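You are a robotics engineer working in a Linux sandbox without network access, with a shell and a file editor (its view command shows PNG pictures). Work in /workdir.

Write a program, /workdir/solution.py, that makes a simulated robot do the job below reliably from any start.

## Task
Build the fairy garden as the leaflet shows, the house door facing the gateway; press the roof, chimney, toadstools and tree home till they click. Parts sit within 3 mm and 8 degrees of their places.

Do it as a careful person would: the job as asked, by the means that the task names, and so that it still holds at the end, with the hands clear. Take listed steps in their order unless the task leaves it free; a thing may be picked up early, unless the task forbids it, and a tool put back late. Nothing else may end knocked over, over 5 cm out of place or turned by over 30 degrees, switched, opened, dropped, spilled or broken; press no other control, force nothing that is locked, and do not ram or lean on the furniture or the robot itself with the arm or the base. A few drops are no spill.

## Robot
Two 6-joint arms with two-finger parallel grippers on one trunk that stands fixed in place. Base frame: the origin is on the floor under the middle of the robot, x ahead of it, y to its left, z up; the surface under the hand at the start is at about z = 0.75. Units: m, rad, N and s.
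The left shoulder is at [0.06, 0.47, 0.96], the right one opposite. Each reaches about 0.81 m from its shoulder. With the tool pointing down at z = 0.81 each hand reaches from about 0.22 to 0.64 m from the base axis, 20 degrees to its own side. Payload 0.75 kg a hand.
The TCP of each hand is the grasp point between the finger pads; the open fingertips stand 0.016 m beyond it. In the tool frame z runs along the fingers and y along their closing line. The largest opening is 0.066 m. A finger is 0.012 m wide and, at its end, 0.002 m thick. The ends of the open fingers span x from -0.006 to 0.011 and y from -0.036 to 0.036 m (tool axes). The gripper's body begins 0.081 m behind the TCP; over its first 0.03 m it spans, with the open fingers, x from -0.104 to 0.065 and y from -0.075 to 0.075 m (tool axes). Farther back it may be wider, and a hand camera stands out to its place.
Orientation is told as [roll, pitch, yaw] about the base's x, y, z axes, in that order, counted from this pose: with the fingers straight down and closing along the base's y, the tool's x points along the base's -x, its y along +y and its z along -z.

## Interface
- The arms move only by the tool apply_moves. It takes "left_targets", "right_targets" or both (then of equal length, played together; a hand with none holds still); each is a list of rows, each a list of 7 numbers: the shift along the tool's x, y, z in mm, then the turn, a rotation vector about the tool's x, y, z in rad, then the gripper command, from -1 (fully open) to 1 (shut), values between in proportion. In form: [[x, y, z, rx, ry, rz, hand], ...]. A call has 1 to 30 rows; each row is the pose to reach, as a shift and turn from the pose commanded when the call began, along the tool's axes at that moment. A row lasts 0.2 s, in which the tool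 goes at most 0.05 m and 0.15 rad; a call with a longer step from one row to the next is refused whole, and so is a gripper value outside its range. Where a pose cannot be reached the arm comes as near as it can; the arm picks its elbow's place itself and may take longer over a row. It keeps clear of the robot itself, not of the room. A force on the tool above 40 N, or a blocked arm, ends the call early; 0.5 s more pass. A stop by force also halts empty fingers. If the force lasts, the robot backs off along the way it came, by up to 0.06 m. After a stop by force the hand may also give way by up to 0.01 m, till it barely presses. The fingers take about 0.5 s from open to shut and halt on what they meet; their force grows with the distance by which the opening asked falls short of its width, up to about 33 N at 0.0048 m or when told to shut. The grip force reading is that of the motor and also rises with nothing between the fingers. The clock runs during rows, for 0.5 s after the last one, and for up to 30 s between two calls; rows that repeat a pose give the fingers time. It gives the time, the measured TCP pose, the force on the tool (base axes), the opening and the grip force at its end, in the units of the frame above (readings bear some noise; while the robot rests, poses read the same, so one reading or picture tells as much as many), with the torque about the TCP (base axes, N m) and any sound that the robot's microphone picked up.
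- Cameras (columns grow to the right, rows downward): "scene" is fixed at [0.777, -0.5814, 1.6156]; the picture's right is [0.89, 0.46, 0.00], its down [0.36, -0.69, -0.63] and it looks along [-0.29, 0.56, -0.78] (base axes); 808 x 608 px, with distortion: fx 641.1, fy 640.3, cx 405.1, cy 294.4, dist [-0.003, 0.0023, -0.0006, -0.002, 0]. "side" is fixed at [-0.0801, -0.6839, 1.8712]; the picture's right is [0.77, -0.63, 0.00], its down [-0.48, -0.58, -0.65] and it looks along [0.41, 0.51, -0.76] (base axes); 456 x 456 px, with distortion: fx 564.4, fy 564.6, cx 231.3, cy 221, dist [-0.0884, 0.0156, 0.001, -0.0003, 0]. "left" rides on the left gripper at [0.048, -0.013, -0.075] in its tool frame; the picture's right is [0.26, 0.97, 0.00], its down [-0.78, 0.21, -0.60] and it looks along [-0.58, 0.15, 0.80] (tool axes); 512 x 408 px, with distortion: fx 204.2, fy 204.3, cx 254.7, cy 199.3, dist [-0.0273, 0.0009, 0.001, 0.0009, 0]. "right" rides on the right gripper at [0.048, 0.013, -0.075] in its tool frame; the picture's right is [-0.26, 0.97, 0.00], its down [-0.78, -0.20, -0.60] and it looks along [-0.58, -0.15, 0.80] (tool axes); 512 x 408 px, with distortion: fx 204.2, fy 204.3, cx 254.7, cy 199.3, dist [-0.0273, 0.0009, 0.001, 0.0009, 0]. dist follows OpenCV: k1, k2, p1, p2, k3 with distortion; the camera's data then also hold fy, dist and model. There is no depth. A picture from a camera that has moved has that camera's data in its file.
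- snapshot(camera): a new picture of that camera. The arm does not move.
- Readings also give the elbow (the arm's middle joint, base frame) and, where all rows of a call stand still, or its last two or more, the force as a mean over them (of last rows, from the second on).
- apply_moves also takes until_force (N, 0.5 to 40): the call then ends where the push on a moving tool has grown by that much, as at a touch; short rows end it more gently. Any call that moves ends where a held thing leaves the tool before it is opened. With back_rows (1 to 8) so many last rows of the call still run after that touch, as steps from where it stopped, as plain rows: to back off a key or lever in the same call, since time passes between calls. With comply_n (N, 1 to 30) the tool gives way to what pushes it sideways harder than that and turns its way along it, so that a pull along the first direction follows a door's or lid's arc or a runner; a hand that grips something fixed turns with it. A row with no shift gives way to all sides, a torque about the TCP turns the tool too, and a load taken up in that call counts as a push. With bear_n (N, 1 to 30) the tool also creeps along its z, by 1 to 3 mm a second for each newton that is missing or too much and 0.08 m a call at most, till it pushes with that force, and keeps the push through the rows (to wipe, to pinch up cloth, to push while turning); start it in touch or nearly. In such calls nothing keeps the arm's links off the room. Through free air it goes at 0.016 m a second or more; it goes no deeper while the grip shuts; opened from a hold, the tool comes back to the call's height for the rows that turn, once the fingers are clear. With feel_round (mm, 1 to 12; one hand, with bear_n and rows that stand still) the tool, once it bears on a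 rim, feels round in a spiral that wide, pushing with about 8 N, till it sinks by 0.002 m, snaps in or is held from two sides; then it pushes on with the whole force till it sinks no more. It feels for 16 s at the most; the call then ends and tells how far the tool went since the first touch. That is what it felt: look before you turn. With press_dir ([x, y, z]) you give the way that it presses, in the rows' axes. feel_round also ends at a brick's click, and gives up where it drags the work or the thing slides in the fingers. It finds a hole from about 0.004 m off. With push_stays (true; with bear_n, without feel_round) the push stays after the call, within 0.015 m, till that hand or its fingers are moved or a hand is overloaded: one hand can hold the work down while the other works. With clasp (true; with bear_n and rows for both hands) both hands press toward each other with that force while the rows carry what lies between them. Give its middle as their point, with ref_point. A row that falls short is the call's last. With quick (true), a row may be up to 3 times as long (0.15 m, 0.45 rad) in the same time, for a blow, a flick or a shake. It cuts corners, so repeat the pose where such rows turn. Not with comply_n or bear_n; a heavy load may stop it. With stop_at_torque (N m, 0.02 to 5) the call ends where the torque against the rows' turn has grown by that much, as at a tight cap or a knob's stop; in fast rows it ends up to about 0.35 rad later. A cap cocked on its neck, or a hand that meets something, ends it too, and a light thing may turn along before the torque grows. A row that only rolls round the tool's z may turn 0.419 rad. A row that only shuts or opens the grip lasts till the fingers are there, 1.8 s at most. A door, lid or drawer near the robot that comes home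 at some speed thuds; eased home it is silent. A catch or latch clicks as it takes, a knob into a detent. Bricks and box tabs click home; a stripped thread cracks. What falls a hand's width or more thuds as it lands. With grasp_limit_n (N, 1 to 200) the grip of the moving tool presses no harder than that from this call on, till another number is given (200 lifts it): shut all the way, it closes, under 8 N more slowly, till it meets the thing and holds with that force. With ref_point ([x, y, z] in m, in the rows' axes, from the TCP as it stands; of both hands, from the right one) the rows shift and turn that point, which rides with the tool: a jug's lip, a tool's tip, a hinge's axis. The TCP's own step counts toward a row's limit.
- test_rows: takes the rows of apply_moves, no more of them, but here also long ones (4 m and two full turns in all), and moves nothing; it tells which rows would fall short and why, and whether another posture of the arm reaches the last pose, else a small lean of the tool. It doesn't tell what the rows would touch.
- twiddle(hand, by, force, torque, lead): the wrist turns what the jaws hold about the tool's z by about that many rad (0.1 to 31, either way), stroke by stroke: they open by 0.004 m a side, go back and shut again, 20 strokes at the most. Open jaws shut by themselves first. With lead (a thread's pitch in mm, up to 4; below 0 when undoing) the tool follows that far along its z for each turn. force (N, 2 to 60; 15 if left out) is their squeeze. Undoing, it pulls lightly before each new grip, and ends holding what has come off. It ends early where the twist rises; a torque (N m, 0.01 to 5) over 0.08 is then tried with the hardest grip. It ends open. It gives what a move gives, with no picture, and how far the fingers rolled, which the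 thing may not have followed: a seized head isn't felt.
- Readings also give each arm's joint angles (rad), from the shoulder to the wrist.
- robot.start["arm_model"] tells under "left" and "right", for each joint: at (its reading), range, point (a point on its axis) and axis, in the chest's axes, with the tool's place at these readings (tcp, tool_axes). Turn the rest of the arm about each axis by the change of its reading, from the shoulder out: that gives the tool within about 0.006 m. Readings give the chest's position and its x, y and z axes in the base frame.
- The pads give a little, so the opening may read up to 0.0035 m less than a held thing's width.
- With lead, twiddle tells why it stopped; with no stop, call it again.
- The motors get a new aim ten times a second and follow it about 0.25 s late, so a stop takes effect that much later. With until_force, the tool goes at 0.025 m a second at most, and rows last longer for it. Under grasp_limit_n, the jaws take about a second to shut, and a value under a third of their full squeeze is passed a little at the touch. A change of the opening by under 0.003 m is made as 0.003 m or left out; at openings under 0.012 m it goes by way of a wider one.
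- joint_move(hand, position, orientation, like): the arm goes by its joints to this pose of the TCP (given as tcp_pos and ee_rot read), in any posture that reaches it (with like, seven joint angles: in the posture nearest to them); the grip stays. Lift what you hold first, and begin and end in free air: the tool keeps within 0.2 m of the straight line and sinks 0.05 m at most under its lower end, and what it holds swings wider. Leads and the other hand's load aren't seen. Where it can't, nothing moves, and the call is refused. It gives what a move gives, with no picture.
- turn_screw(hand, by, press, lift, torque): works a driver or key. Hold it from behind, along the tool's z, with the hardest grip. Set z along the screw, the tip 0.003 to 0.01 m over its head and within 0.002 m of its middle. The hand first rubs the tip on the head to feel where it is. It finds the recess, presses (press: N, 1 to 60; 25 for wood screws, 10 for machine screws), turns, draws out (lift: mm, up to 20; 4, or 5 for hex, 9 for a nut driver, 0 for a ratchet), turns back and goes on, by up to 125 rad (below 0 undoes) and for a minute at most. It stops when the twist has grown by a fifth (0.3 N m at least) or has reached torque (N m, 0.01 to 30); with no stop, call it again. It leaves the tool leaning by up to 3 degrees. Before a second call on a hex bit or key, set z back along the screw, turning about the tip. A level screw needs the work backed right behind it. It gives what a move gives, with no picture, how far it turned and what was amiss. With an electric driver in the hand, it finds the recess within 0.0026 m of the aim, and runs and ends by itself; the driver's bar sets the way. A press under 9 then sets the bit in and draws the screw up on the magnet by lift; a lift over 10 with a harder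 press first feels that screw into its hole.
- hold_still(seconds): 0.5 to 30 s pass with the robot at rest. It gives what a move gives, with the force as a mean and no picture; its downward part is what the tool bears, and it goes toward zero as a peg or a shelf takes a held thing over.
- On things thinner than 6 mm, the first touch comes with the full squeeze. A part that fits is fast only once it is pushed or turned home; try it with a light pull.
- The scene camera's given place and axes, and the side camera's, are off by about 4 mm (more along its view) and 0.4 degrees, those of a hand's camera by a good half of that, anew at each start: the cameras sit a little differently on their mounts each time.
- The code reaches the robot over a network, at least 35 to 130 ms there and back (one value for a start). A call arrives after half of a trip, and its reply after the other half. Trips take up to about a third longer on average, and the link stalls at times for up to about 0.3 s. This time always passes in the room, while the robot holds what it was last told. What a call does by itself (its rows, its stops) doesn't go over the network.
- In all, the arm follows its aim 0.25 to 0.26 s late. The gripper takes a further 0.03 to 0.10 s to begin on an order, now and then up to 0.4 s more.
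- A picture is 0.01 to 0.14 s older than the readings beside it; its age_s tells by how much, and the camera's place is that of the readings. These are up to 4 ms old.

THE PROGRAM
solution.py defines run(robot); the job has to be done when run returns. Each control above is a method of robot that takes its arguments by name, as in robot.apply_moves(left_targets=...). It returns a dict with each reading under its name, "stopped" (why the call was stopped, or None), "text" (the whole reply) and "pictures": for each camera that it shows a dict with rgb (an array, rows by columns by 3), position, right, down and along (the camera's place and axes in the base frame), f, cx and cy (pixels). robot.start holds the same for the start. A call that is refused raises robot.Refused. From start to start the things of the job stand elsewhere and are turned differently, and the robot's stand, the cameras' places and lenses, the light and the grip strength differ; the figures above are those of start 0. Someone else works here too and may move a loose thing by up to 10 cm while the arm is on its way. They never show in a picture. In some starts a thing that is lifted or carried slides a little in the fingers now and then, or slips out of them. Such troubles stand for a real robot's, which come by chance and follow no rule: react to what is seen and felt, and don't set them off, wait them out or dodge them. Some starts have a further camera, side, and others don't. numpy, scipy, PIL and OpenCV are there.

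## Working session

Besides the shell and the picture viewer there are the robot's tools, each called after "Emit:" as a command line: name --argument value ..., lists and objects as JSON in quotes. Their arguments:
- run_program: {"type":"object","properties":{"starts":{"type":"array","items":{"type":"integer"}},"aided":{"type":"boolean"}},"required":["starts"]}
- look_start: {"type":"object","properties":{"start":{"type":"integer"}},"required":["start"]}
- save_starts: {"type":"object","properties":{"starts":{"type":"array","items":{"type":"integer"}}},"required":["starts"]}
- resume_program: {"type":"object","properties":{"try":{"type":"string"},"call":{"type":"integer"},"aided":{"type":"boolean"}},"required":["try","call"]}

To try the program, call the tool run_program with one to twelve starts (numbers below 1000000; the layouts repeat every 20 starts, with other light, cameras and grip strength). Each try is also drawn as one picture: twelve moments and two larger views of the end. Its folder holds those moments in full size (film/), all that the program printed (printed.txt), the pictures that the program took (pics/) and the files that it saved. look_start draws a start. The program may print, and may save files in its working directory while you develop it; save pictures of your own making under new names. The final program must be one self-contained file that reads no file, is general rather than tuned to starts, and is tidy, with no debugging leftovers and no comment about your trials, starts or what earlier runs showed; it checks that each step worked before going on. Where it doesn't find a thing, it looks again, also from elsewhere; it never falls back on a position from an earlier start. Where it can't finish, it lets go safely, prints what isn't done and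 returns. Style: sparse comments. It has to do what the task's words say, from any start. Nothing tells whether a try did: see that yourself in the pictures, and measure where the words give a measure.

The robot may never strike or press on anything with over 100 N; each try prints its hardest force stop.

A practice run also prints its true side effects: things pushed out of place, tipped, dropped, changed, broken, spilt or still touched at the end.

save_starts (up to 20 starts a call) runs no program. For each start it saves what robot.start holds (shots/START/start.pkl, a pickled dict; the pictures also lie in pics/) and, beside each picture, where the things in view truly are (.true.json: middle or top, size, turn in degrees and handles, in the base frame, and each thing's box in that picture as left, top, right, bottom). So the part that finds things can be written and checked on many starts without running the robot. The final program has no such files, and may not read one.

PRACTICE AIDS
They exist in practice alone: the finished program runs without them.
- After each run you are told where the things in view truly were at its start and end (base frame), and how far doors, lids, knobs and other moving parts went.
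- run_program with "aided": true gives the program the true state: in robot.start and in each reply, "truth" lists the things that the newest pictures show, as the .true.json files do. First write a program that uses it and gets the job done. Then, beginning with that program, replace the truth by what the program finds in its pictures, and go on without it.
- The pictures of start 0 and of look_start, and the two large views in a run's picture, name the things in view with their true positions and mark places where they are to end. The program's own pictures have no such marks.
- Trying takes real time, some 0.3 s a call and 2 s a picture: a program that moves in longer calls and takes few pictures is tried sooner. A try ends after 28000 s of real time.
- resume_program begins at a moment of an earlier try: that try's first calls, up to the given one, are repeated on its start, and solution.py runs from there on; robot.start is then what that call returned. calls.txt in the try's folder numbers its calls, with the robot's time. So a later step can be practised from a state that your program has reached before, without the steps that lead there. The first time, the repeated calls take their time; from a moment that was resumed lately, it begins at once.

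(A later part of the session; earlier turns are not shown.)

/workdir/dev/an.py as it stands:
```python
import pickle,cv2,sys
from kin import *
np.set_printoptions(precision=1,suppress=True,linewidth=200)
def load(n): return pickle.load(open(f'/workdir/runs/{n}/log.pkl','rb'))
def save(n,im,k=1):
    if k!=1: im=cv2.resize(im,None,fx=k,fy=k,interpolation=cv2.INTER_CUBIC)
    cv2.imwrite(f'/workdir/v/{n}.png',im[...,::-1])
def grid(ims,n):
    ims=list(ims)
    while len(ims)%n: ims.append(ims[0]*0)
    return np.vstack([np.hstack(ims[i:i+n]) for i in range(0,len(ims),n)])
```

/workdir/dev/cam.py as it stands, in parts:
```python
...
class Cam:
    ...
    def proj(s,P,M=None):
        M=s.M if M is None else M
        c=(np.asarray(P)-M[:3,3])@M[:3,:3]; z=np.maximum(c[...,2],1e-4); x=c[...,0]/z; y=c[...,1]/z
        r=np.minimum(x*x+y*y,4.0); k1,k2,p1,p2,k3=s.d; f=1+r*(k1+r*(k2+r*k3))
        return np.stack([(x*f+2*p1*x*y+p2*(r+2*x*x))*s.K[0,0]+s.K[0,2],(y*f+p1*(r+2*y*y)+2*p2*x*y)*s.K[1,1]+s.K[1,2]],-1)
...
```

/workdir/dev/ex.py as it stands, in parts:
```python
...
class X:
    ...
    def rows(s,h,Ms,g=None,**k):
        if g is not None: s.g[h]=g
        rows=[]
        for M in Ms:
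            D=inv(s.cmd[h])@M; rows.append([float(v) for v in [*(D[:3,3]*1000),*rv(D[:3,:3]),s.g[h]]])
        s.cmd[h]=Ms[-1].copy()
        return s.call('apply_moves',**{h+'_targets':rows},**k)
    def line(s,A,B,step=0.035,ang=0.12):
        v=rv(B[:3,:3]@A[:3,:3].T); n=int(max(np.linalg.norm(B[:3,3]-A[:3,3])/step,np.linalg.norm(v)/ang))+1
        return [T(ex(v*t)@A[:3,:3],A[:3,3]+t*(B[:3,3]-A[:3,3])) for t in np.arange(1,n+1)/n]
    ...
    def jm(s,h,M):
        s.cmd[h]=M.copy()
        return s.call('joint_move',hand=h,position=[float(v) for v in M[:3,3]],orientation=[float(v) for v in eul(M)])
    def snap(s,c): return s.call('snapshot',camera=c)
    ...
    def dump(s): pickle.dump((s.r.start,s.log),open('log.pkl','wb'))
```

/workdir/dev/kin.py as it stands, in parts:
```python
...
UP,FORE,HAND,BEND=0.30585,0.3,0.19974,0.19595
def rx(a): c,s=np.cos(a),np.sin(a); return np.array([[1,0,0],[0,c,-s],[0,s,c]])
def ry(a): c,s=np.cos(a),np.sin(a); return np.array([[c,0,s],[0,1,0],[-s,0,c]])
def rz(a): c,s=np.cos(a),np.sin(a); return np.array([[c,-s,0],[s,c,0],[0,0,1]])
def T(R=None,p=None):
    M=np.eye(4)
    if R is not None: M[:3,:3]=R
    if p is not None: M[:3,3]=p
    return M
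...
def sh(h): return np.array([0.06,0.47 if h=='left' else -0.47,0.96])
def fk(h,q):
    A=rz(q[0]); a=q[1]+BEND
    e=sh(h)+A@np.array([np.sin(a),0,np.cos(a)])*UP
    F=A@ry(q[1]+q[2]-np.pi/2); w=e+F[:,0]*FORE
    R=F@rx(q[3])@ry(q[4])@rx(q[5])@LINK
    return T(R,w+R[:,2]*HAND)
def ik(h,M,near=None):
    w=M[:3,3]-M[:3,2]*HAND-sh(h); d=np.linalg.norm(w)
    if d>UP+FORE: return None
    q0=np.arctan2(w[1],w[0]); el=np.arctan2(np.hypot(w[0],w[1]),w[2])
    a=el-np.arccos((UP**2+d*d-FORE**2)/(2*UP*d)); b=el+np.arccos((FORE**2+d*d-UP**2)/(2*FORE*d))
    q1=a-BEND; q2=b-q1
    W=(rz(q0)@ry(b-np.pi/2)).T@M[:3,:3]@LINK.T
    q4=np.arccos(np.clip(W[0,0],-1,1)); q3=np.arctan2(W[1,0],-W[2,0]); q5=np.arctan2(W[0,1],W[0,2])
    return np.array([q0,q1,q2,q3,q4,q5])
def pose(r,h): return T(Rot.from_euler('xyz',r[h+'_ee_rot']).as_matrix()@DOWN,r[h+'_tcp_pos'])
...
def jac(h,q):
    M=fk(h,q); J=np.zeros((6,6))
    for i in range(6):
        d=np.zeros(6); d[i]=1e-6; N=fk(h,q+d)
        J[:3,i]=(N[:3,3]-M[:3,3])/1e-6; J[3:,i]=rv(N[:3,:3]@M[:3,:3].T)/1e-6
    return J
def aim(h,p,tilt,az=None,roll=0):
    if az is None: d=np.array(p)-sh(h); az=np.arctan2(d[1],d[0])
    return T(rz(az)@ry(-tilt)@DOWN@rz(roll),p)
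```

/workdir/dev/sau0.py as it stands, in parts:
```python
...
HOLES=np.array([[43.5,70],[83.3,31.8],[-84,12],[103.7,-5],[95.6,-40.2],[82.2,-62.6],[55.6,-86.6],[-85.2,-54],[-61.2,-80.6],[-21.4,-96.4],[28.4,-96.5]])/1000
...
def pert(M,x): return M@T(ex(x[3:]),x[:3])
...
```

```bash
cd /workdir/dev; cat > cal0.py <<'E'
from sau0 import *
V=pickle.load(open('V.pkl','rb'))
def grav(h,q):
    A=rz(q[0]); a=q[1]+BEND; s=sh(h); e=s+A@np.array([np.sin(a),0,np.cos(a)])*UP
    F=A@ry(q[1]+q[2]-np.pi/2); w=e+F[:,0]*FORE; W=F@rx(q[3]); G=W@ry(q[4])@rx(q[5])
    ms=[(0.8,(s+e)/2+0.1*(e-s),1),(1.1,e+F[:,0]*0.17,2),(0.85,w+G[:,0]*0.1+G[:,2]*0.018,5)]
    ax=[(s,A[:,2]),(s,A[:,1]),(e,A[:,1]),(w,F[:,0]),(w,W[:,1]),(w,G[:,0])]
    return np.array([sum(np.cross(c-p,[0,0,-9.81*m])@u for m,c,k in ms if k>=j) for j,(p,u) in enumerate(ax)])
for v in V:
    Tl=pose(v['last'],v['h']); v['q']=ik(v['h'],Tl); v['X']=inv(Tl)@v['c'].M; v['g']=grav(v['h'],v['q'])
    v['dq']=v['q']-ik(v['h'],v['cmd'])
def fit(mode):
    def unpack(x):
        H=np.c_[HOLES,np.full(11,0.030)]+np.c_[x[:22].reshape(11,2),np.full(11,x[22])]; return H,x[23:32].reshape(3,3),x[32:].reshape(3,2,-1)
    def res(x,ret=False):
        H,S,A=unpack(x); out=[];per=[]
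        for v in V:
            a=A[v['i'],int(v['h']=='left')]; F=v['F']@T(rz(S[v['i'],2]),[*S[v['i'],:2],0])
            q=v['q']+a[:6]
            if mode>=1: q=q+a[12:18]*v['g']*[1,1,1,3,3,3]
            if mode>=2: q=q+a[18:24]*np.clip((v['dq']-[0,.02,.012,0,0.002,0])/[.005,.012,.012,.005,.005,.005],-1,1)
            M=inv(F)@fk(v['h'],q)@pert(v['X'],a[6:12])
            r=(v['c'].proj(H[v['k']],M)-v['uv']).ravel(); out.append(r/0.25); per.append(r)
        if ret: return per
        return np.r_[np.concatenate(out),x[:22]/0.001,x[22]/0.003,(S/[0.0003,0.0003,0.005]).ravel(),(A/np.r_[[.05]*6,[.002]*3,[.004]*3,[0.003]*6,[0.003]*6][:A.shape[2]]).ravel()]
    s=least_squares(res,np.zeros(32+6*[12,18,24][mode]),loss='soft_l1',f_scale=2,x_scale=0.01,max_nfev=25)
    per=res(s.x,True); H,S,A=unpack(s.x)
    print('mode',mode,'rms',[round(float(np.median(np.abs(np.concatenate([p for p,v in zip(per,V) if v['i']==i and v['h']==h])))*1.48),2) for i in range(3) for h in('right','left')])
    print(H*1000 if mode==2 else H[0]*1000); print(A.reshape(6,-1)*1000)
for m in range(3): fit(m)
E
time python3 cal0.py
```

```text
mode 0 rms [0.33, 0.16, 0.28, 0.19, 0.27, 0.16]
[44.  69.8 29.7]
[[ -4.7   3.2  -3.1   5.3  16.1 -26.1   1.1   1.    1.1  -2.    3.7  -0.3]
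 [  0.7   3.   -5.5  -8.4  16.7  13.8   0.3  -0.3  -1.3   1.4   0.1   1.7]
 [ -2.4  -1.9   6.  -16.9  29.1 -44.4  -1.9  -0.7  -1.2   1.    9.1  -0.3]
 [ 17.3  -1.6  -4.7 -41.8  22.5 -60.5   2.   -0.7  -3.6   1.5   9.1 -12.1]
 [-26.4  -2.1  -2.9  56.5  26.8 -12.4  -0.4   0.3  -3.5   0.9   3.7   0.8]
 [  0.1   3.4 -10.2  -5.2  10.6 -53.4  -0.1  -1.6   0.7  -1.8   4.8  -7.2]]
mode 1 rms [0.3, 0.17, 0.31, 0.24, 0.53, 0.2]
[44.3 70.5 25.2]
[[ -4.9   1.1   2.1   4.5   8.4 -14.7   0.6  -0.8   3.4  -3.9  10.3  -9.   -0.    0.2   0.3   3.6   3.    0.9]
 [  0.9   3.5   1.7  -8.    9.2   8.2   0.6  -1.6   0.4   1.   -3.3   6.5  -0.    0.1  -0.6   1.1   2.8  -0.8]
 [  1.8   0.2   3.8 -11.2   3.1 -20.4  -1.5   1.   -1.4   0.5   9.1 -16.8   0.   -1.1   8.7   3.2  -4.5  -0.8]
 [ 10.   -1.1   3.5 -38.8  13.5 -37.8   1.6  -2.5  -1.8  -0.1  19.5 -30.9   0.    0.1  -0.7  -1.5   3.   -4.9]
 [-25.2  -4.9   1.8  54.1  16.6  -7.9  -1.4  -1.    0.3   2.9   9.7  -1.9   0.    0.3  -0.3   5.2   6.3  -2.9]
 [  3.3   2.9   1.6  -5.3   4.  -31.7  -1.3  -3.    2.   -3.3  17.8 -24.    0.    0.2  -1.6  -0.2   2.4  -1.6]]
mode 2 rms [0.28, 0.17, 0.33, 0.29, 0.35, 0.18]
[[ 44.5  70.3  24.9]
 [ 84.2  31.8  24.9]
 [-84.1  13.7  24.9]
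 [104.2  -5.4  24.9]
 [ 95.7 -40.4  24.9]
 [ 82.2 -63.   24.9]
 [ 55.2 -86.8  24.9]
 [-85.8 -52.6  24.9]
 [-61.8 -79.6  24.9]
 [-22.  -96.   24.9]
 [ 28.  -96.5  24.9]]
[[ -4.6   0.4   0.2   5.6   5.7 -14.9   0.6  -0.6   3.   -3.8   9.5 -10.4  -0.    0.4   0.6   2.4   3.5   0.2   0.2  -0.2  -0.5   0.2  -1.3  -0.7]
 [  0.6   2.1   0.3  -7.2   7.    7.9   0.7  -1.6   0.5   1.6  -3.3   6.5  -0.    0.1   0.4   0.    3.1  -0.6   0.2  -0.3  -0.4   1.4  -0.3   0.3]
 [  3.8   0.7   3.6  -9.9   3.5 -14.2  -1.6  -0.6  -0.5   1.5   6.2 -12.   -0.   -1.4   8.5   1.7  -2.2  -0.5   1.7  -1.3  -1.9   4.1  -1.6   3.5]
 [  8.9  -2.5   1.8 -37.9  12.  -34.    2.7  -2.9  -1.1   0.3  15.3 -30.   -0.   -0.1   0.3  -6.3   3.9  -3.9  -0.3  -1.5  -0.7  -0.3   0.3  -0.2]
 [-20.   -1.8   0.2  42.3  10.8  -2.   -1.8   0.    0.8   6.8   7.7   3.   -0.    0.2  -0.1  12.2   8.6  -0.7   0.1  -0.9   0.1  -0.3  -0.3   5.2]
 [  4.1   2.1   1.5  -4.9   2.2 -30.9  -0.7  -3.    2.2  -3.1  16.5 -24.8  -0.    0.2  -0.8  -1.1   2.6  -1.3  -0.2   0.2   0.3   0.1  -0.1   0.7]]
real	0m43.489s
user	0m49.877s
sys	0m0.119s
```

```bash
cd /workdir/dev; cat > dyn0.py <<'E'
from an import *
from scipy.optimize import least_squares
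np.set_printoptions(precision=2)
def gbasis(h,q):
    A=rz(q[0]); a=q[1]+BEND; s=sh(h); e=s+A@np.array([np.sin(a),0,np.cos(a)])*UP
    F=A@ry(q[1]+q[2]-np.pi/2); w=e+F[:,0]*FORE; W=F@rx(q[3]); G=W@ry(q[4])@rx(q[5])
    ms=[((e-s)/UP,1),(F[:,0],2),(G[:,0],5),(G[:,2],5)]
    ax=[A[:,2],A[:,1],A[:,1],F[:,0],W[:,1],G[:,0]]
    return np.array([[np.cross(c,[0,0,-1])@u*(k>=j) for c,k in ms] for j,u in enumerate(ax)])
if __name__=='__main__':
  for i in range(3):
    st,log=load(f'004_start{i}'); D=[]
    for e in log:
        if e['name']=='snapshot': continue
        h='left' if 'left_targets' in e['k'] or e['k'].get('hand')=='left' else 'right'
        if h=='left': continue
        r=e['r']; q=ik(h,pose(r,h)); qc=ik(h,e['cmd'][h])
        D.append((q-qc,jac(h,q),gbasis(h,q),np.array(r[h+'_wrist_force']),np.array(r[h+'_moment'])))
    for mode in range(3):
        def res(x):
            o=[]
            for dq,J,G,F,M in D:
                tau=x[:6]*dq-G@x[6:10]
                if mode==0: f=np.linalg.pinv(J[:3].T)@tau
                if mode==1: f=np.linalg.solve(J[:3,:3].T,tau[:3])
                if mode==2: f=np.linalg.solve(J@J.T+np.eye(6)*x[10]**2,J@tau)[:3]
                o.append(f-F)
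            return np.concatenate(o)
        s=least_squares(res,np.r_[43,265,227,78,37,10,5,3,1,0,0.05]); print(i,mode,s.fun.std().round(2),s.x)
E
python3 dyn0.py
```

```text
0 0 0.89 [  32.8    54.84  138.75   15.57   97.11 -981.97   -0.33    0.99    0.51    0.12    0.05]
0 1 1.06 [ 29.23  44.64  62.15 345.13 549.21 225.41   0.16   0.18  -0.03   0.43   0.05]
0 2 0.77 [ 22.04  64.74  64.57  31.19 -24.95  -0.49   0.73   0.68 -18.95   5.34   0.09]
1 0 0.92 [ 21.87  49.89 144.28  48.35  93.14 463.17  -0.27   0.67   1.24   0.11   0.05]
1 1 1.01 [  18.12   46.86   67.51 -429.06  306.79   -7.66    0.13    0.54    1.22   -0.28    0.05]
1 2 0.7 [    4.94    61.62    43.83   -45.1    -10.27    17.42     0.89     0.55  4999.3  -4079.46    -0.  ]
2 0 1.14 [ 19.22  56.29 175.95  98.81 137.12 462.34   0.32   0.07   0.23   1.1    0.05]
2 1 1.43 [   8.12   56.28   35.72 -428.22   -5.04   32.72    1.05   -1.54   -0.54    2.23    0.05]
2 2 1.07 [   16.84    58.17    36.35    45.11   -39.93   -23.39     1.22     0.31 -2065.78  1078.53     0.02]
```

```bash
cd /workdir/dev; cat > dyn1.py <<'E'
from dyn0 import *
np.set_printoptions(precision=1)
for i in range(3):
    st,log=load(f'004_start{i}')
    for hh in('right','left'):
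        D=[];prev=None
        for e in log:
            if e['name']=='snapshot': continue
            h='left' if 'left_targets' in e['k'] or e['k'].get('hand')=='left' else 'right'
            if h!=hh: continue
            r=e['r']; q=ik(h,pose(r,h)); qc=ik(h,e['cmd'][h])
            if prev is not None and e['tag'] in('view','away') and e['name']=='apply_moves':
                rows=e['k'][h+'_targets']; b=np.array(rows[-3]) if len(rows)>2 else np.zeros(7)
                v=qc-ik(h,prev@T(ex(b[3:6]),b[:3]/1000))
                D.append((q-qc,v,gbasis(h,q),qc-ik(h,prev)))
            prev=e['cmd'][h]
        dq,v,G,tot=map(np.array,zip(*D)); s=''
        for j in range(6):
            g=G[:,j]@[5.5,3.5,0.9,0.15]; m=(abs(tot[:,j])>0.04)&(v[:,j]*tot[:,j]>0)
            A=np.c_[-np.sign(v[m,j]),g[m]]
            c=np.linalg.lstsq(np.r_[A,[[0,0.05]]],np.r_[dq[m,j],0],rcond=None)[0]; s+=' | w%5.1f c%5.1f r%4.1f'%(c[0]*1000,c[1]*1000,(A@c-dq[m,j]).std()*1000)
        print(i,hh[0],s)
st,log=load('004_start1')
for e in log:
    if e['tag'] in('step','creep') and e['name']!='snapshot':
        h='right'; q=ik(h,pose(e['r'],h)); qc=ik(h,e['cmd'][h])
        if e['tag']=='creep' and 'q0' not in dir(): q0=qc
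        if log.index(e)<42 if False else True: pass
L=[e for e in log if e['tag'] in('step','creep') and e['name']!='snapshot']
import matplotlib; matplotlib.use('Agg'); import matplotlib.pyplot as plt
f,a=plt.subplots(6,3,figsize=(15,11))
for i in range(3):
    st,log=load(f'004_start{i}'); L=[e for e in log if e['tag'] in('step','creep') and e['name']!='snapshot']
    Q=np.array([ik('right',pose(e['r'],'right')) for e in L]); C=np.array([ik('right',e['cmd']['right']) for e in L])
    for j in range(6): a[j,i].plot((Q[:,j]-C[0,j])*1000,'.-'); a[j,i].plot((C[:,j]-C[0,j])*1000,'.-'); a[j,i].grid()
plt.tight_layout(); plt.savefig('/workdir/v/a.png',dpi=90)
E
python3 dyn1.py; pip list 2>/dev/null | head -40; which gcc g++
```

```text
0 r  | w  5.1 c  0.0 r 0.9 | w 14.9 c  2.7 r 2.2 | w 10.6 c  3.2 r 4.7 | w  2.7 c 21.2 r 2.1 | w  4.7 c  3.4 r 4.6 | w  6.0 c 21.8 r 2.0
0 l  | w  4.0 c  0.0 r 3.3 | w 13.8 c  2.7 r 3.1 | w  9.2 c  3.3 r 4.7 | w  4.7 c 11.0 r 6.4 | w  3.6 c -1.0 r 3.2 | w  5.9 c-52.6 r 5.1
1 r  | w  4.9 c  0.0 r 1.8 | w 10.7 c  2.7 r 2.6 | w  7.7 c  3.4 r 3.3 | w  0.3 c 15.6 r 3.3 | w  2.8 c  2.8 r 4.2 | w  2.7 c-51.7 r 4.0
1 l  | w  5.5 c  0.0 r 1.5 | w 10.7 c  2.6 r 2.0 | w  7.9 c  2.9 r 2.5 | w  5.0 c 15.5 r 5.3 | w  1.8 c  6.3 r 3.1 | w  3.8 c-61.0 r 5.4
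2 r  | w  1.8 c  0.0 r 2.2 | w 14.0 c  2.5 r 4.0 | w 11.0 c  3.8 r 5.9 | w  2.5 c 14.9 r 1.3 | w  4.6 c -1.2 r 5.1 | w  3.6 c-31.8 r 3.3
2 l  | w  3.6 c  0.0 r 3.2 | w 12.9 c  2.6 r 3.9 | w  6.8 c  4.3 r 8.4 | w -1.7 c 10.1 r 3.8 | w  2.6 c -3.2 r 5.9 | w  2.1 c-13.4 r 5.5Traceback (most recent call last):
  File "/workdir/dev/dyn1.py", line 30, in <module>
    import matplotlib; matplotlib.use('Agg'); import matplotlib.pyplot as plt
    ^^^^^^^^^^^^^^^^^
ModuleNotFoundError: No module named 'matplotlib'
which: no gcc in (/usr/local/sbin:/usr/local/bin:/usr/sbin:/usr/bin:/sbin:/bin)
which: no g++ in (/usr/local/sbin:/usr/local/bin:/usr/sbin:/usr/bin:/sbin:/bin)
```

```bash
cd /workdir/dev; cat >> an.py <<'E'
def plot(series,W=520,H=170,title=''):
    im=np.full((H,W,3),255,np.uint8); ys=np.concatenate([np.asarray(s[1] if isinstance(s,tuple) else s,float) for s in series]); lo,hi=ys.min(),ys.max(); hi=max(hi,lo+1e-6)
    S=[s if isinstance(s,tuple) else (np.arange(len(s)),s) for s in series]; xs=np.concatenate([s[0] for s in S]); x0,x1=xs.min(),xs.max()
    st=10**np.floor(np.log10(hi-lo)); st=st/5 if (hi-lo)/st<2 else st/2 if (hi-lo)/st<4 else st
    Y=lambda y:int(H-8-(y-lo)/(hi-lo)*(H-16)); Xf=lambda x:int(35+(x-x0)/(x1-x0+1e-9)*(W-45))
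    for g in np.arange(np.ceil(lo/st)*st,hi,st):
        cv2.line(im,(35,Y(g)),(W,Y(g)),(225,225,225)); cv2.putText(im,'%g'%round(g,3),(0,Y(g)+4),0,0.38,(0,0,0),1,16)
    for (x,y),c in zip(S,[(0,0,220),(230,120,0),(0,150,0),(200,0,0),(150,0,150),(0,160,160)]*3):
        P=np.array([[Xf(a),Y(b)] for a,b in zip(x,y)]); cv2.polylines(im,[P],False,c,1,16)
        for p in P: cv2.circle(im,tuple(int(v) for v in p),2,c,-1)
    cv2.putText(im,title,(40,12),0,0.45,(0,0,0),1,16); return im
E
python3 - <<'E'
from an import *
ims=[]
for j in range(6):
  for i in range(3):
    st,log=load(f'004_start{i}'); L=[e for e in log if e['tag'] in('step','creep') and e['name']!='snapshot']
    Q=np.array([ik('right',pose(e['r'],'right')) for e in L]); C=np.array([ik('right',e['cmd']['right']) for e in L])
    ims.append(plot([(Q[:,j]-C[0,j])*1000,(C[:,j]-C[0,j])*1000],title=f'j{j}'))
save('a',grid(ims,3))
E
```

```text
(no output)
```

View /workdir/v/a.png

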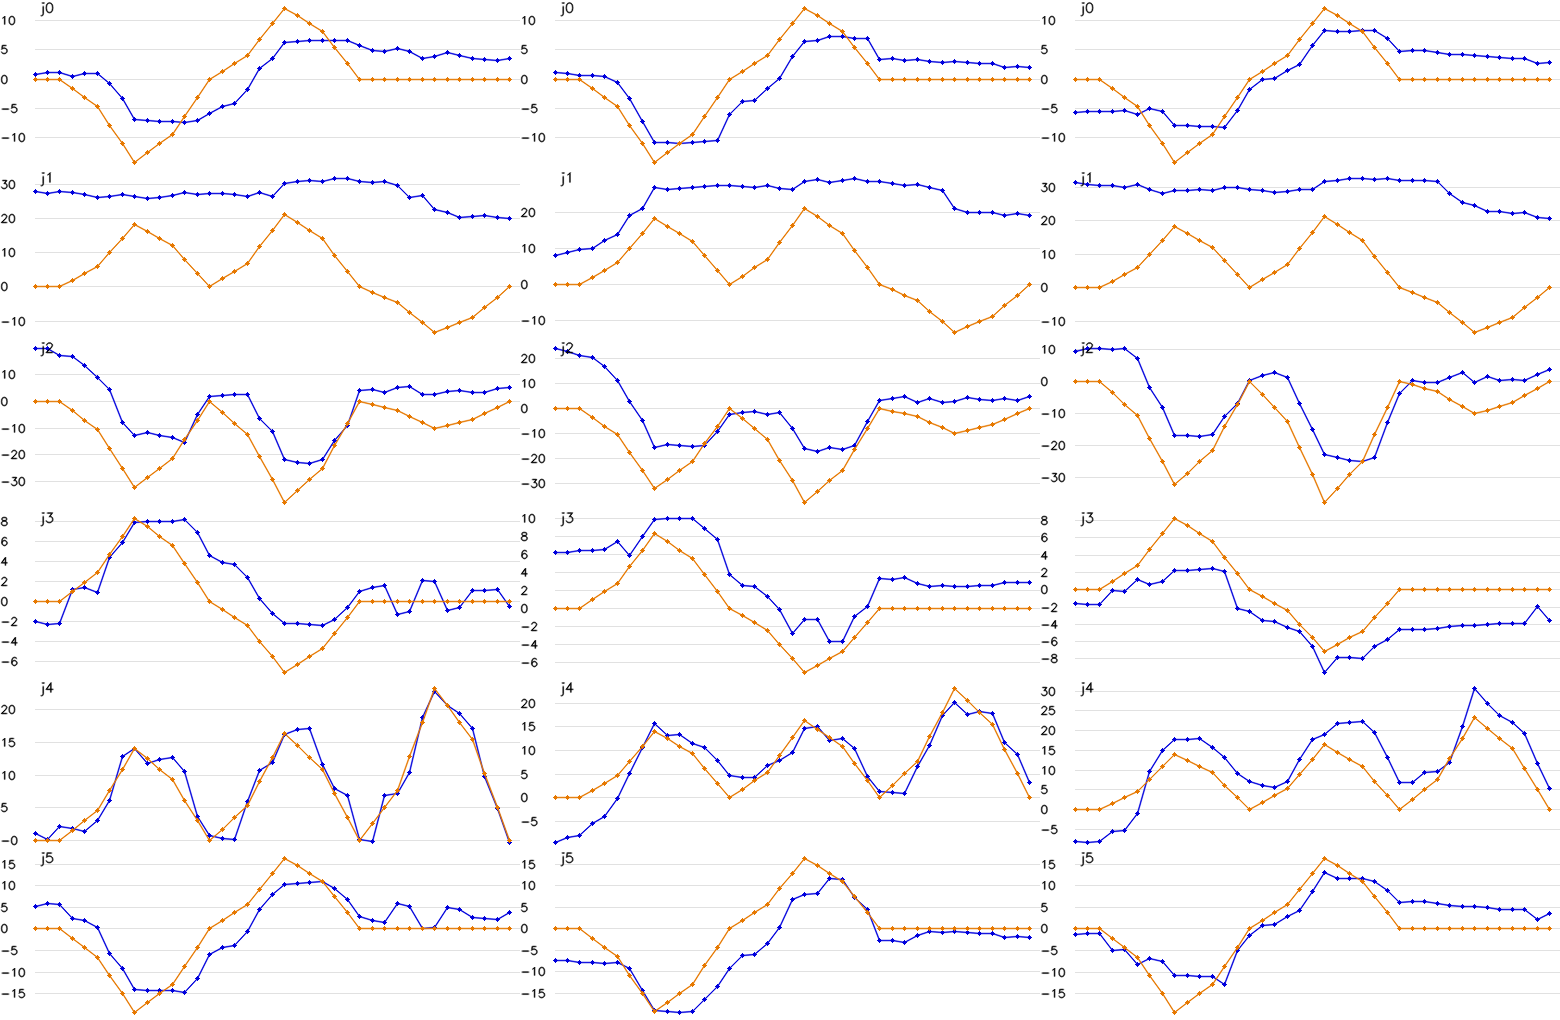

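```bash
cd /workdir/dev; cat > ex2.py <<'E'
from ex import *
def grav(h,q):
    A=rz(q[0]); a=q[1]+BEND; u=A@np.array([np.sin(a),0,np.cos(a)])
    F=A@ry(q[1]+q[2]-np.pi/2); W=F@rx(q[3]); G=W@ry(q[4])@rx(q[5])
    hand=0.9*G[:,0]+0.15*G[:,2]; fore=hand+3.5*F[:,0]
    return np.array([np.cross(c,[0,0,-1])@ax for c,ax in((hand,A[:,2]),(fore+5.5*u,A[:,1]),(fore,A[:,1]),(hand,F[:,0]),(hand,W[:,1]),(hand,G[:,0]))])
SOFT=np.array([0,2.7,3.3,12,3,0])/1000
PLAY=np.array([4.5,12.5,9,3,3,4.5])/1000
OFF={'right':np.array([-4.7,3.2,-3.1,5.3,16.1,-26.1])/1000,'left':np.array([0.7,3,-5.5,-8.4,16.7,13.8])/1000}
class Y(X):
    def q(s,h): return ik(h,s.pose(h))
    def true(s,h): return fk(h,s.q(h)+OFF[h])
    def path(s,h,Ms,g=None,rest=1,centre=True,**k):
        q=s.q(h); C=[]; d=np.zeros(6)
        for M in Ms:
            n=ik(h,M)
            if n is None: raise ValueError('unreachable')
            n=n-OFF[h]; d=np.clip(d+(n-q)/0.0015,-1,1); q=n
            C.append(fk(h,q-SOFT*grav(h,q)+PLAY*d))
        C+= [C[-1]]*rest
        if centre: C.append(fk(h,q-SOFT*grav(h,q)+PLAY*d*0.4))
        for i in range(0,len(C),30): r=s.rows(h,C[i:i+30],g,**k)
        s.log[-1]['goal']=Ms[-1]
        return r
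    def to(s,h,M,g=None,step=0.03,fine=0,**k):
        r=s.path(h,s.line(s.true(h),M,step,0.11),g,**k)
        for i in range(fine):
            if np.linalg.norm(s.true(h)[:3,3]-M[:3,3])<0.0007: break
            r=s.path(h,[M])
        return r
    def grip(s,h,g,**k): return s.rows(h,[s.cmd[h]],g,**k)
def up(M,d): N=M.copy(); N[2,3]+=d; return N
def mintilt(h,p,t0=0,**k):
    for t in np.arange(t0,1.3,0.03):
        M=aim(h,p,t,**k); q=ik(h,M)
        if q is not None and q[2]>0.6: return t
E
cd ..; cat > solution.py <<'E'
import sys; sys.path.insert(0,'/workdir/dev')
from ex2 import *
import json
def run(robot):
    x=Y(robot); h='right'
    TR={t['name']:t for t in json.load(open('/workdir/shots/0/pics/000_scene.true.json'))['things']}
    try:
        x.jm('left',aim('left',[0.3,0.3,0.98],0.3)); x.jm('right',aim('right',[0.33,-0.15,0.95],0.2))
        x.to(h,aim(h,[0.33,-0.4,0.9],0.0,az=0.0))
        x.tag='finger'
        for g in(-1,-0.5,0,0.3,0.6,1): x.grip(h,g); x.snap(h)
        x.grip(h,-1)
        show=aim(h,[0.40,0.0,0.93],0.5,az=1.0)
        x.to('left',aim('left',[0.41,0.075,0.925],0.9,az=-1.45))
        for name,z in(('house roof',0.772),('red toadstool cap',0.766),('orange toadstool cap',0.766),('pot house',0.795),('little flower pot',0.772),('three-sided stepping stone',0.768)):
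            x.tag=name; p=np.r_[TR[name]['centre'][:2],z]; t=mintilt(h,p+[0,0,0.09],0.0); az=np.arctan2(p[1]+0.47,p[0]-0.06)
            if name.startswith('three'): az=np.radians(79-60); t=0.2
            t1=max(t,0.25)
            x.to(h,up(aim(h,p,t1,az),0.10),g=-1)
            x.to(h,up(aim(h,p,t,az),0.05)); x.snap(h)
            x.to(h,up(aim(h,p-np.array([np.cos(az),np.sin(az),0])*0.015,0.75,az),0.02)); x.snap(h)
            G=aim(h,p,t1,az)
            x.to(h,up(G,0.03),fine=2); x.to(h,G,step=0.008,fine=2); x.snap(h)
            r=x.grip(h,1,grasp_limit_n=15); print(name,t1,r[h+'_width'],r[h+'_grasp_force'],(x.true(h)[:3,3]-p)*1000); x.snap(h)
            x.to(h,up(G,0.10)); x.to(h,aim(h,[0.40,0.0,0.96],t1,az=1.0)); x.snap('left'); x.snap(h)
            x.to(h,aim(h,[0.40,0.0,0.98],t1+0.5,az=1.4)); x.snap('left')
            x.to(h,up(G,0.10)); x.to(h,up(G,0.02)); x.to(h,G,step=0.008); x.grip(h,-1); x.to(h,up(G,0.1))
    finally:
        x.dump()
E
```

```text
(no output)
```

Emit:
run_program --starts '[0]' --aided true

```text
start 0: the program crashed; ended at 87 s after 73 calls; force stops 0; side effects: none; picture: runs/005_start0/film.png
truly, at the start (base frame, m): garden saucer middle [0.539, 0.013, 0.767], turned -94.0 degrees; pot house middle [0.506, -0.404, 0.777], turned -88.0 degrees; round stepping stone middle [0.436, -0.342, 0.758], turned 97.0 degrees; square stepping stone middle [0.556, -0.168, 0.758], turned -123.0 degrees; three-sided stepping stone middle [0.507, -0.161, 0.758], turned 79.0 degrees; little flower pot middle [0.708, -0.285, 0.769], turned 154.0 degrees; fence panel middle [0.422, 0.335, 0.78], turned -93.0 degrees; fence panel middle [0.467, 0.333, 0.78], turned -93.0 degrees; fence panel middle [0.512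, 0.331, 0.78], turned -93.0 degrees; garden gateway middle [0.557, 0.329, 0.798], turned -93.0 degrees; house roof middle [0.426, -0.239, 0.768], turned 21.0 degrees; chimney middle [0.354, 0.378, 0.756], turned 162.0 degrees; tall stalk middle [0.626, 0.196, 0.757], turned 53.0 degrees; red toadstool cap middle [0.358, -0.066, 0.76], turned -125.0 degrees; short stalk middle [0.628, 0.397, 0.757], turned -4.0 degrees; orange toadstool cap middle [0.268, -0.263, 0.759], turned -140.0 degrees
truly, at the end (base frame, m): garden saucer middle [0.539, 0.013, 0.767], turned -94.0 degrees; pot house middle [0.506, -0.404, 0.777], turned -88.0 degrees; round stepping stone middle [0.436, -0.342, 0.758], turned 97.0 degrees; square stepping stone middle [0.556, -0.168, 0.758], turned -123.0 degrees; three-sided stepping stone middle [0.507, -0.161, 0.758], turned 79.0 degrees; little flower pot middle [0.708, -0.285, 0.769], turned 154.0 degrees; fence panel middle [0.422, 0.335, 0.78], turned -93.0 degrees; fence panel middle [0.467, 0.333, 0.78], turned -93.0 degrees; fence panel middle [0.512, 0.331, 0.78], turned -93.0 degrees; garden gateway middle [0.557, 0.329, 0.798], turned -93.0 degrees; house roof middle [0.429, -0.237, 0.768], turned 23.0 degrees; chimney middle [0.354, 0.378, 0.756], turned 162.0 degrees; tall stalk middle [0.626, 0.196, 0.757], turned 53.0 degrees; red toadstool cap middle [0.359, -0.067, 0.76], turned -125.0 degrees; short stalk middle [0.628, 0.397, 0.757], turned -4.0 degrees; orange toadstool cap middle [0.268, -0.263, 0.759], turned -140.0 degrees
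house roof 0.25 0.0568 16.0 [-0.65542904  0.55985531  0.03915992]
red toadstool cap 0.25 0.0394 12.7 [3.15454994e-03 3.91688683e+00 3.47713857e+00]
71 right hand out of reach, approached as far as the arm can row 6 (row 6: the arm would meet the robot's body; short by 0.007 m and 0.122 rad)
Traceback (most recent call last):
  File "solution.py", line 23, in run
    x.to(h,up(G,0.03),fine=2); x.to(h,G,step=0.008,fine=2); x.snap(h)
    ~~~~^^^^^^^^^^^^^^^^^^^^^
  File "/workdir/dev/ex2.py", line 26, in to
    r=s.path(h,s.line(s.true(h),M,step,0.11),g,**k)
  File "/workdir/dev/ex2.py", line 22, in path
    for i in range(0,len(C),30): r=s.rows(h,C[i:i+30],g,**k)
                                   ~~~~~~^^^^^^^^^^^^^^^^^^^
  File "/workdir/dev/ex.py", line 20, in rows
    return s.call('apply_moves',**{h+'_targets':rows},**k)
           ~~~~~~^^^^^^^^^^^^^^^^^^^^^^^^^^^^^^^^^^^^^^^^^
  File "/workdir/dev/ex.py", line 7, in call
    r=getattr(s.r,name)(**k)
Refused: row 1 steps farther than a row can; nothing moved
```

```bash
cd /workdir/dev; python3 - <<'E'
from an import *
from ex2 import *
st,log=load('005_start0')
S=[e for e in log if e['name']=='snapshot']
im=lambda e:e['r']['pictures'][e['k']['camera']]['rgb'][::-1,::-1]
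save('a',grid([im(e) for e in S[6:13]]+[im(S[14]),im(S[16]),im(S[17]),im(S[19]),im(S[4])],3))
for e in log:
    if 'goal' in e:
        h='left' if 'left_targets' in e['k'] else 'right'; q=ik(h,pose(e['r'],h)); print(h[0],len(e['k'][h+'_targets']),(fk(h,q+OFF[h])[:3,3]-e['goal'][:3,3])*1000,(q+OFF[h]-ik(h,e['goal']))*1000,q)
E
```

```text
r 11 [-1.4 -0.5  0.1] [ 1.5 -5.6  6.  -3.4 -1.9  6. ] [ 0.3 -0.1  2.3 -0.   1.   0.3]
l 12 [1.8 1.1 0.8] [ 5.   0.3 -1.6 -3.2  3.2 -5.1] [-0.6  0.4  1.8 -1.2  0.6  1.7]
r 9 [-1.6  0.7 -1. ] [ 2.2  0.5  2.6  3.4  0.1 -1.6] [ 0.6  0.3  1.9 -0.   0.7  0. ]
r 5 [-1.5 -0.8 -0.7] [ 1.8 -2.8  7.8 -4.  -4.5  6.1] [ 0.6  0.5  1.7 -0.   0.9  0. ]
r 9 [ 0.4  1.3 -0.7] [    3.5     3.9    -4.5 -6275.3    -1.4    -7.6] [ 0.6  0.4  2.4 -3.1  0.3 -3.1]
r 7 [-0.3  0.8 -0.2] [ 2.6  2.1 -3.6 -2.6  4.8  6.1] [ 0.6  0.4  2.  -0.   0.5  0. ]
r 3 [0.9 1.2 0.3] [ 1.9  1.3 -2.8 -2.6 -2.2  1.7] [ 0.6  0.4  2.  -0.   0.5  0. ]
r 3 [-0.4  0.2 -0.8] [ 1.4  0.6  3.4 -2.3 -6.8  0.9] [ 0.6  0.4  2.  -0.   0.5  0. ]
r 6 [-0.8  0.2 -0.4] [ 2.2  0.2  1.1 -3.8 -0.1  3.3] [ 0.6  0.5  2.  -0.   0.4  0. ]
r 3 [-0.3  0.6 -0.1] [ 2.5  0.1  0.4 -4.2 -1.2  4. ] [ 0.6  0.5  2.  -0.   0.4  0. ]
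r 3 [-0.5  0.3 -0.1] [ 2.  -0.5  1.5 -3.8 -1.8  3.2] [ 0.6  0.5  2.  -0.   0.4  0. ]
r 6 [2.6 1.  0.8] [-1.4  3.6 -7.5  0.8 -1.8 -5.1] [ 0.6  0.3  1.9 -0.   0.7  0. ]
r 11 [-2.2  2.9  2.5] [  5.5   4.1 -15.5   1.3  10.3   0.5] [ 0.9  0.7  0.9  0.   1.3 -0. ]
r 8 [ 0.9  0.7 -1.4] [ 0.8  5.2 -5.2 -6.1 -0.3  5.6] [ 0.8  0.4  1.4  0.6  0.7 -0.9]
r 11 [ 0.7  0.5 -1.8] [ 0.7  7.1 -4.5 -1.8  0.6  3.8] [ 0.6  0.3  1.9 -0.   0.7  0. ]
r 5 [-0.2  0.4 -0.8] [ 1.8  3.5 -3.7 -3.5  4.4  4.4] [ 0.6  0.4  2.  -0.   0.5  0. ]
r 5 [1.1 1.6 1.6] [ 1.6 -1.2 -5.5 -0.   3.8  1.3] [ 0.6  0.5  2.  -0.   0.4  0. ]
r 6 [0.8 0.9 0.7] [ 0.8  1.6 -5.2  0.1  2.8 -2.3] [ 0.6  0.3  1.9 -0.   0.7  0. ]
r 9 [-3.   0.7 -0.8] [ 6.1 -0.1  2.5 -1.2  1.8  3.5] [ 0.9  0.5  1.6 -0.   0.8  0. ]
r 5 [-0.9  1.4  1.5] [ 3.  -0.9 -3.9  0.3  4.1 -0.8] [ 0.9  0.7  1.4 -0.   1.1  0. ]
r 9 [ 0.3  0.4 -0.8] [    0.8     2.3    -5.2     9.5    -8.7 -6289. ] [ 0.9  0.5  2.1 -3.1  0.2 -3.1]
r 7 [0.8 0.1 0.7] [-2.2 -0.2 -2.3  4.2  1.6 -8.1] [ 0.9  0.6  1.6 -0.   0.6  0. ]
r 3 [0.9 0.2 0.7] [-2.   0.2 -3.   3.2  1.9 -5.2] [ 0.9  0.6  1.6 -0.   0.6  0. ]
r 3 [ 0.6 -0.1  0.5] [-1.2  0.3 -2.8  0.4  3.7 -0.2] [ 0.9  0.6  1.6 -0.   0.6  0. ]
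r 6 [-0.3  0.1  2.6] [-0.7 -6.3  1.3  6.4  4.1 -3.6] [0.9 0.6 1.7 0.  0.6 0. ]
r 3 [-0.3  0.3  2.7] [ 0.5 -6.1  0.4  1.7  4.9 -1.4] [ 0.9  0.6  1.7 -0.   0.6  0. ]
r 3 [0.2 0.6 3.2] [-0.2 -6.3 -1.3  3.   5.7 -5.1] [ 0.9  0.6  1.7 -0.   0.6  0. ]
r 6 [ 1.9  0.4 -2.2] [-2.2  8.8 -7.3 -1.1  0.8 -4.5] [ 0.9  0.5  1.6 -0.   0.8  0. ]
r 7 [ 0.4 -1.3  1.8] [-1.9 -5.1  3.2 -0.1  0.9 -1.5] [ 0.9  0.7  0.9  0.   1.3 -0. ]
r 8 [ 1.4  0.3 -1.4] [-1.2  4.  -0.4  3.3 -5.5 -0.8] [ 0.8  0.4  1.5  0.6  0.7 -0.9]
r 9 [-0.  -1.1  0.9] [-2.1 -3.   1.5  2.6  3.7 -2.1] [ 0.9  0.5  1.6 -0.   0.8  0. ]
r 5 [1.2 0.1 1.4] [-0.8 -0.7 -5.2 -4.2  7.1  2.1] [ 0.9  0.6  1.6 -0.   0.6  0. ]
r 5 [1.6 2.  3.1] [-0.7 -3.4 -5.2  2.5  0.8 -4.2] [ 0.9  0.7  1.6 -0.   0.6  0. ]
r 6 [ 0.9 -0.9 -1.5] [-2.   3.5 -0.8 -1.5  0.5  0.8] [ 0.9  0.5  1.6 -0.   0.8  0. ]
r 10 [1.  1.8 1.3] [-0.4 -2.3 -1.3  6.7 -6.3 -8.8] [ 0.8 -0.1  2.4  0.   0.5  0. ]
r 5 [-0.3  0.  -1.1] [ 0.2  3.2  0.6  1.6 -2.6 -3.3] [ 0.8  0.1  2.3 -0.   0.7  0. ]
r 9 [2.4 2.9 6.2] [   0.9 -169.9 -137.8   -1.7 -549.6   -2.8] [ 0.8  0.1  2.7  3.1  0.2 -3.1]
```

View /workdir/v/a.png

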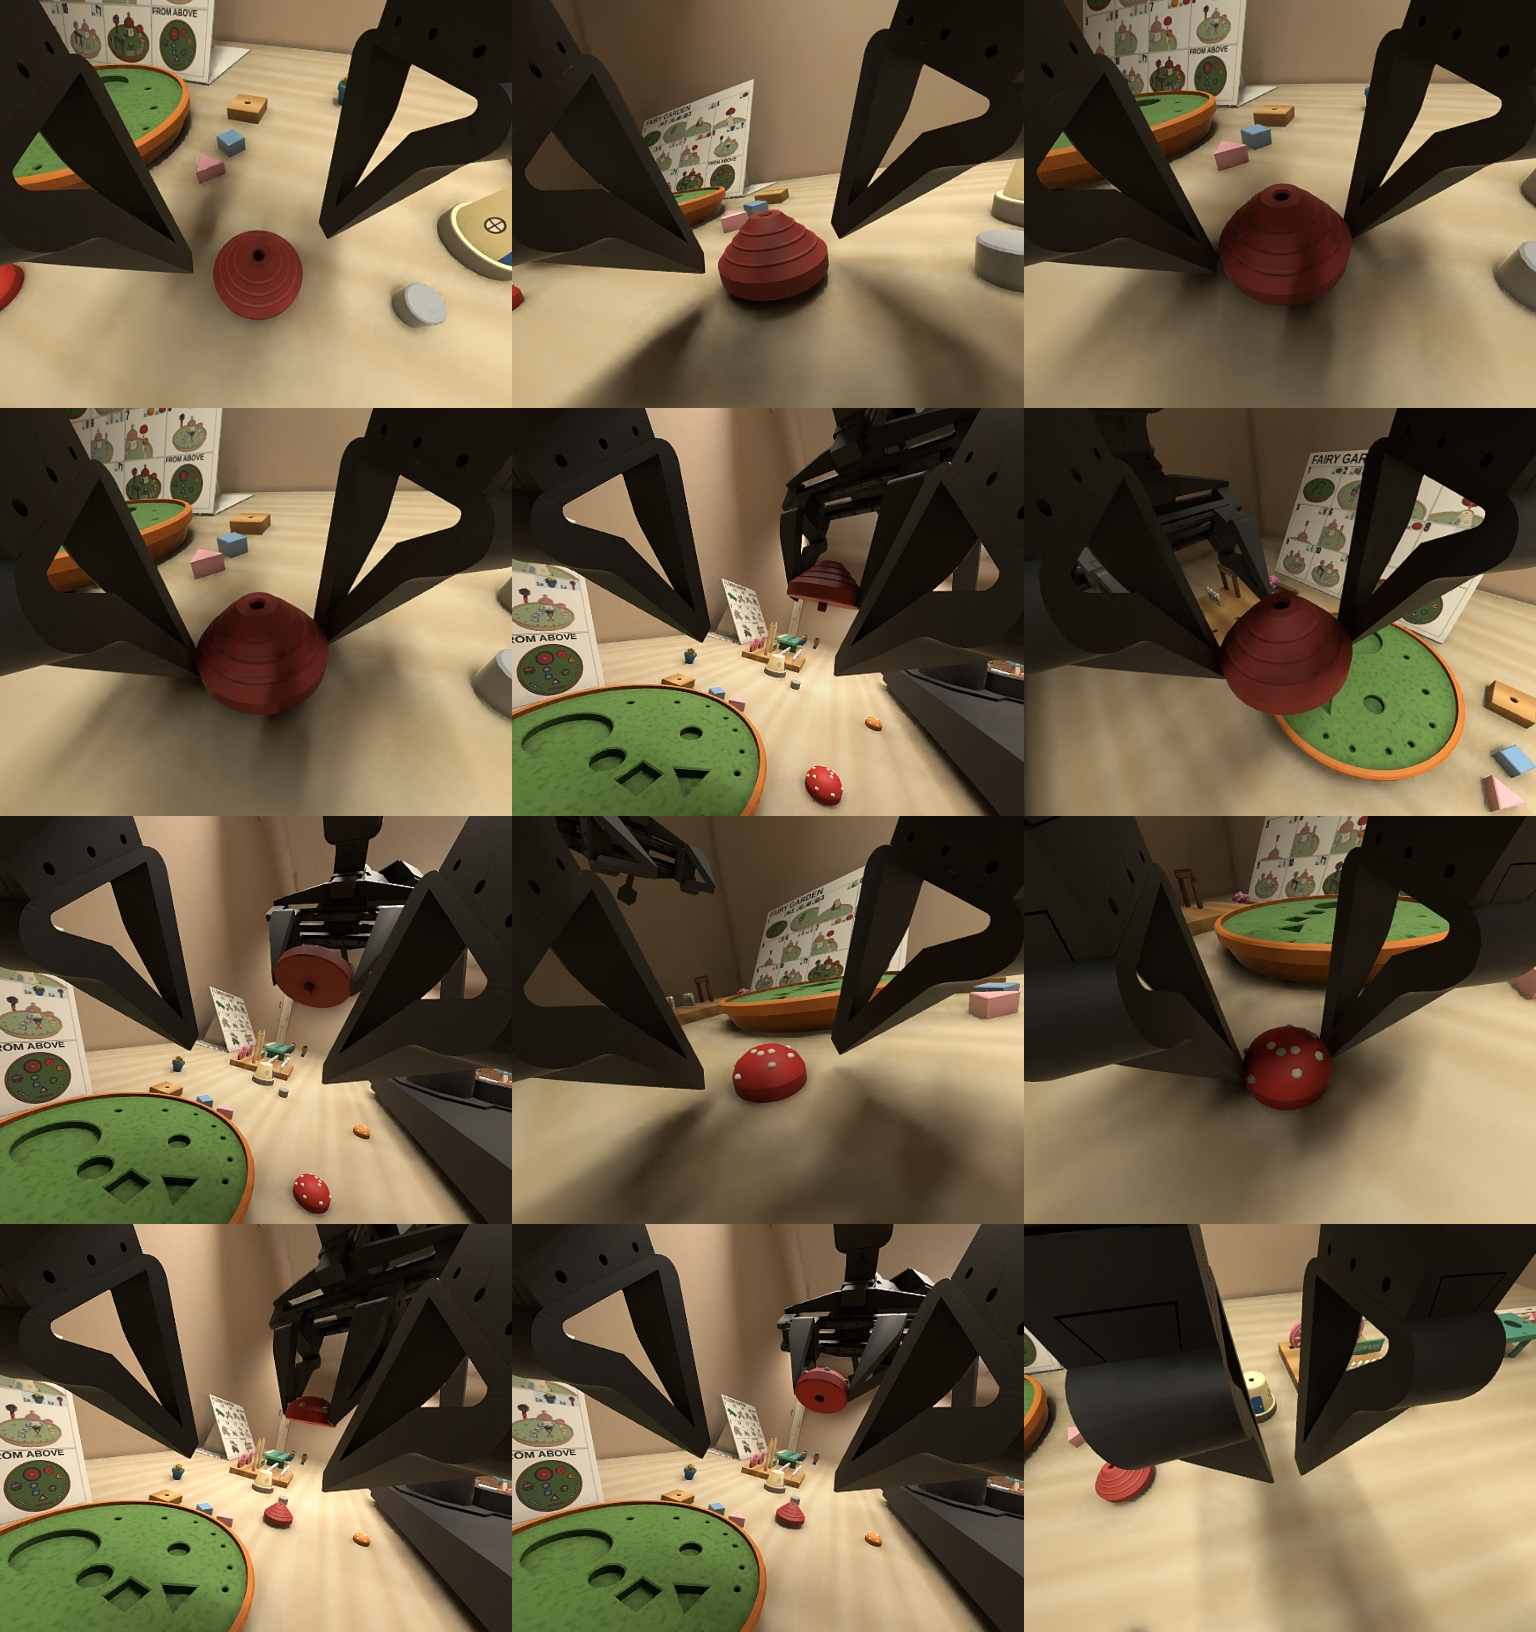

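```bash
cd /workdir/dev; python3 - <<'E'
s=open('kin.py').read()
s=s.replace("""    return np.array([q0,q1,q2,q3,q4,q5])""","""    if abs(q3)>np.pi/2 and near is None or near is not None and np.cos(q3-near[3])<0: q3,q4,q5=q3-np.sign(q3)*np.pi,-q4,q5-np.sign(q5)*np.pi
    return np.array([q0,q1,q2,q3,q4,q5])""")
open('kin.py','w').write(s)
E
cd ..; cat > solution.py <<'E'
import sys; sys.path.insert(0,'/workdir/dev')
from ex2 import *
import json
def run(robot):
    x=Y(robot); h='right'
    TR={t['name']:t for t in json.load(open('/workdir/shots/0/pics/000_scene.true.json'))['things']}
    try:
        x.jm('left',aim('left',[0.3,0.3,0.98],0.3)); x.jm('right',aim('right',[0.33,-0.15,0.95],0.2))
        x.to('left',aim('left',[0.41,0.075,0.925],0.9,az=-1.45))
        for name,z in(('orange toadstool cap',0.768),('pot house',0.798),('little flower pot',0.772),('three-sided stepping stone',0.770)):
            x.tag=name; p=np.r_[TR[name]['centre'][:2],z]; t=mintilt(h,p+[0,0,0.09],0.0); az=np.arctan2(p[1]+0.47,p[0]-0.06)
            if name.startswith('three'): az=np.radians(79-60); t=0.2
            t1=max(t,0.25)
            x.to(h,up(aim(h,p,t1,az),0.10),g=-1)
            x.to(h,up(aim(h,p,t,az),0.05)); x.snap(h)
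            x.to(h,up(aim(h,p-np.array([np.cos(az),np.sin(az),0])*0.0,0.75 if name[0]!='o' else 0.4,az),0.012)); x.snap(h)
            G=aim(h,p,t1,az)
            x.to(h,up(G,0.01)); x.to(h,G,step=0.008,fine=1)
            r=x.grip(h,1,grasp_limit_n=15); print(name,t1,r[h+'_width'],r[h+'_grasp_force'],(x.true(h)[:3,3]-p)*1000); x.snap(h)
            x.to(h,up(G,0.10)); x.to(h,aim(h,[0.40,0.0,0.96],t1,az=1.0)); x.snap(h)
            x.to(h,aim(h,[0.40,0.0,0.98],t1+0.4,az=1.4)); x.snap('left')
            x.to(h,up(G,0.10)); x.to(h,up(G,0.02)); x.to(h,G,step=0.008); x.grip(h,-1); x.to(h,up(G,0.1))
        x.to(h,aim(h,[0.33,-0.3,0.95],0.2))
        h='left'; x.tag='left'
        for p,t,az in (([0.354,0.378,0.80],0.0,-0.3),([0.354,0.378,0.775],0.2,-1.2),([0.42,0.335,0.82],0.3,0),([0.51,0.33,0.85],0.0,0),([0.55,0.33,0.855],0.3,0.0),([0.628,0.397,0.81],0.1,-0.1),([0.65,0.27,0.81],0.2,-0.1),([0.626,0.196,0.80],0.3,-0.5),([0.626,0.196,0.80],0.3,-1.2)):
            M=aim(h,p,t,az); x.to(h,T(x.true(h)[:3,:3],np.r_[x.true(h)[:2,3],0.87])); x.to(h,T(M[:3,:3],np.r_[p[:2],0.87])); x.to(h,M); x.snap(h)
        x.to(h,up(M,0.07)); x.tag='saucer'
        for p,t,az in (([0.47,0.04,0.815],0.0,-0.8),([0.53,0.04,0.815],0.3,-0.8),([0.45,0.10,0.81],0.7,-0.8)):
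            x.to(h,aim(h,p,t,az)); x.snap(h)
        x.tag='push'; c=np.array([0.539,0.013]); u=np.array([-1,0.6]); u/=np.linalg.norm(u)
        p=np.r_[c+u*0.122,0.787]; G=aim(h,p,0.0,np.arctan2(u[1],u[0])-np.pi/2-np.pi*1)
        x.to(h,up(G,0.05),g=0); x.to(h,G,step=0.01); x.snap(h); r=x.grip(h,1,grasp_limit_n=200); print(r['text']); x.snap(h)
        for k in range(1,7):
            M=G.copy(); M[:2,3]+=np.array([-0.02,0])*k; r=x.to(h,M,step=0.008,centre=False); print((x.true(h)[:3,3]-M[:3,3])*1000,r[h+'_wrist_force'],r[h+'_width'])
        x.snap(h); x.grip(h,0); x.to(h,up(M,0.1))
    finally:
        x.dump()
E
```

```text
(no output)
```

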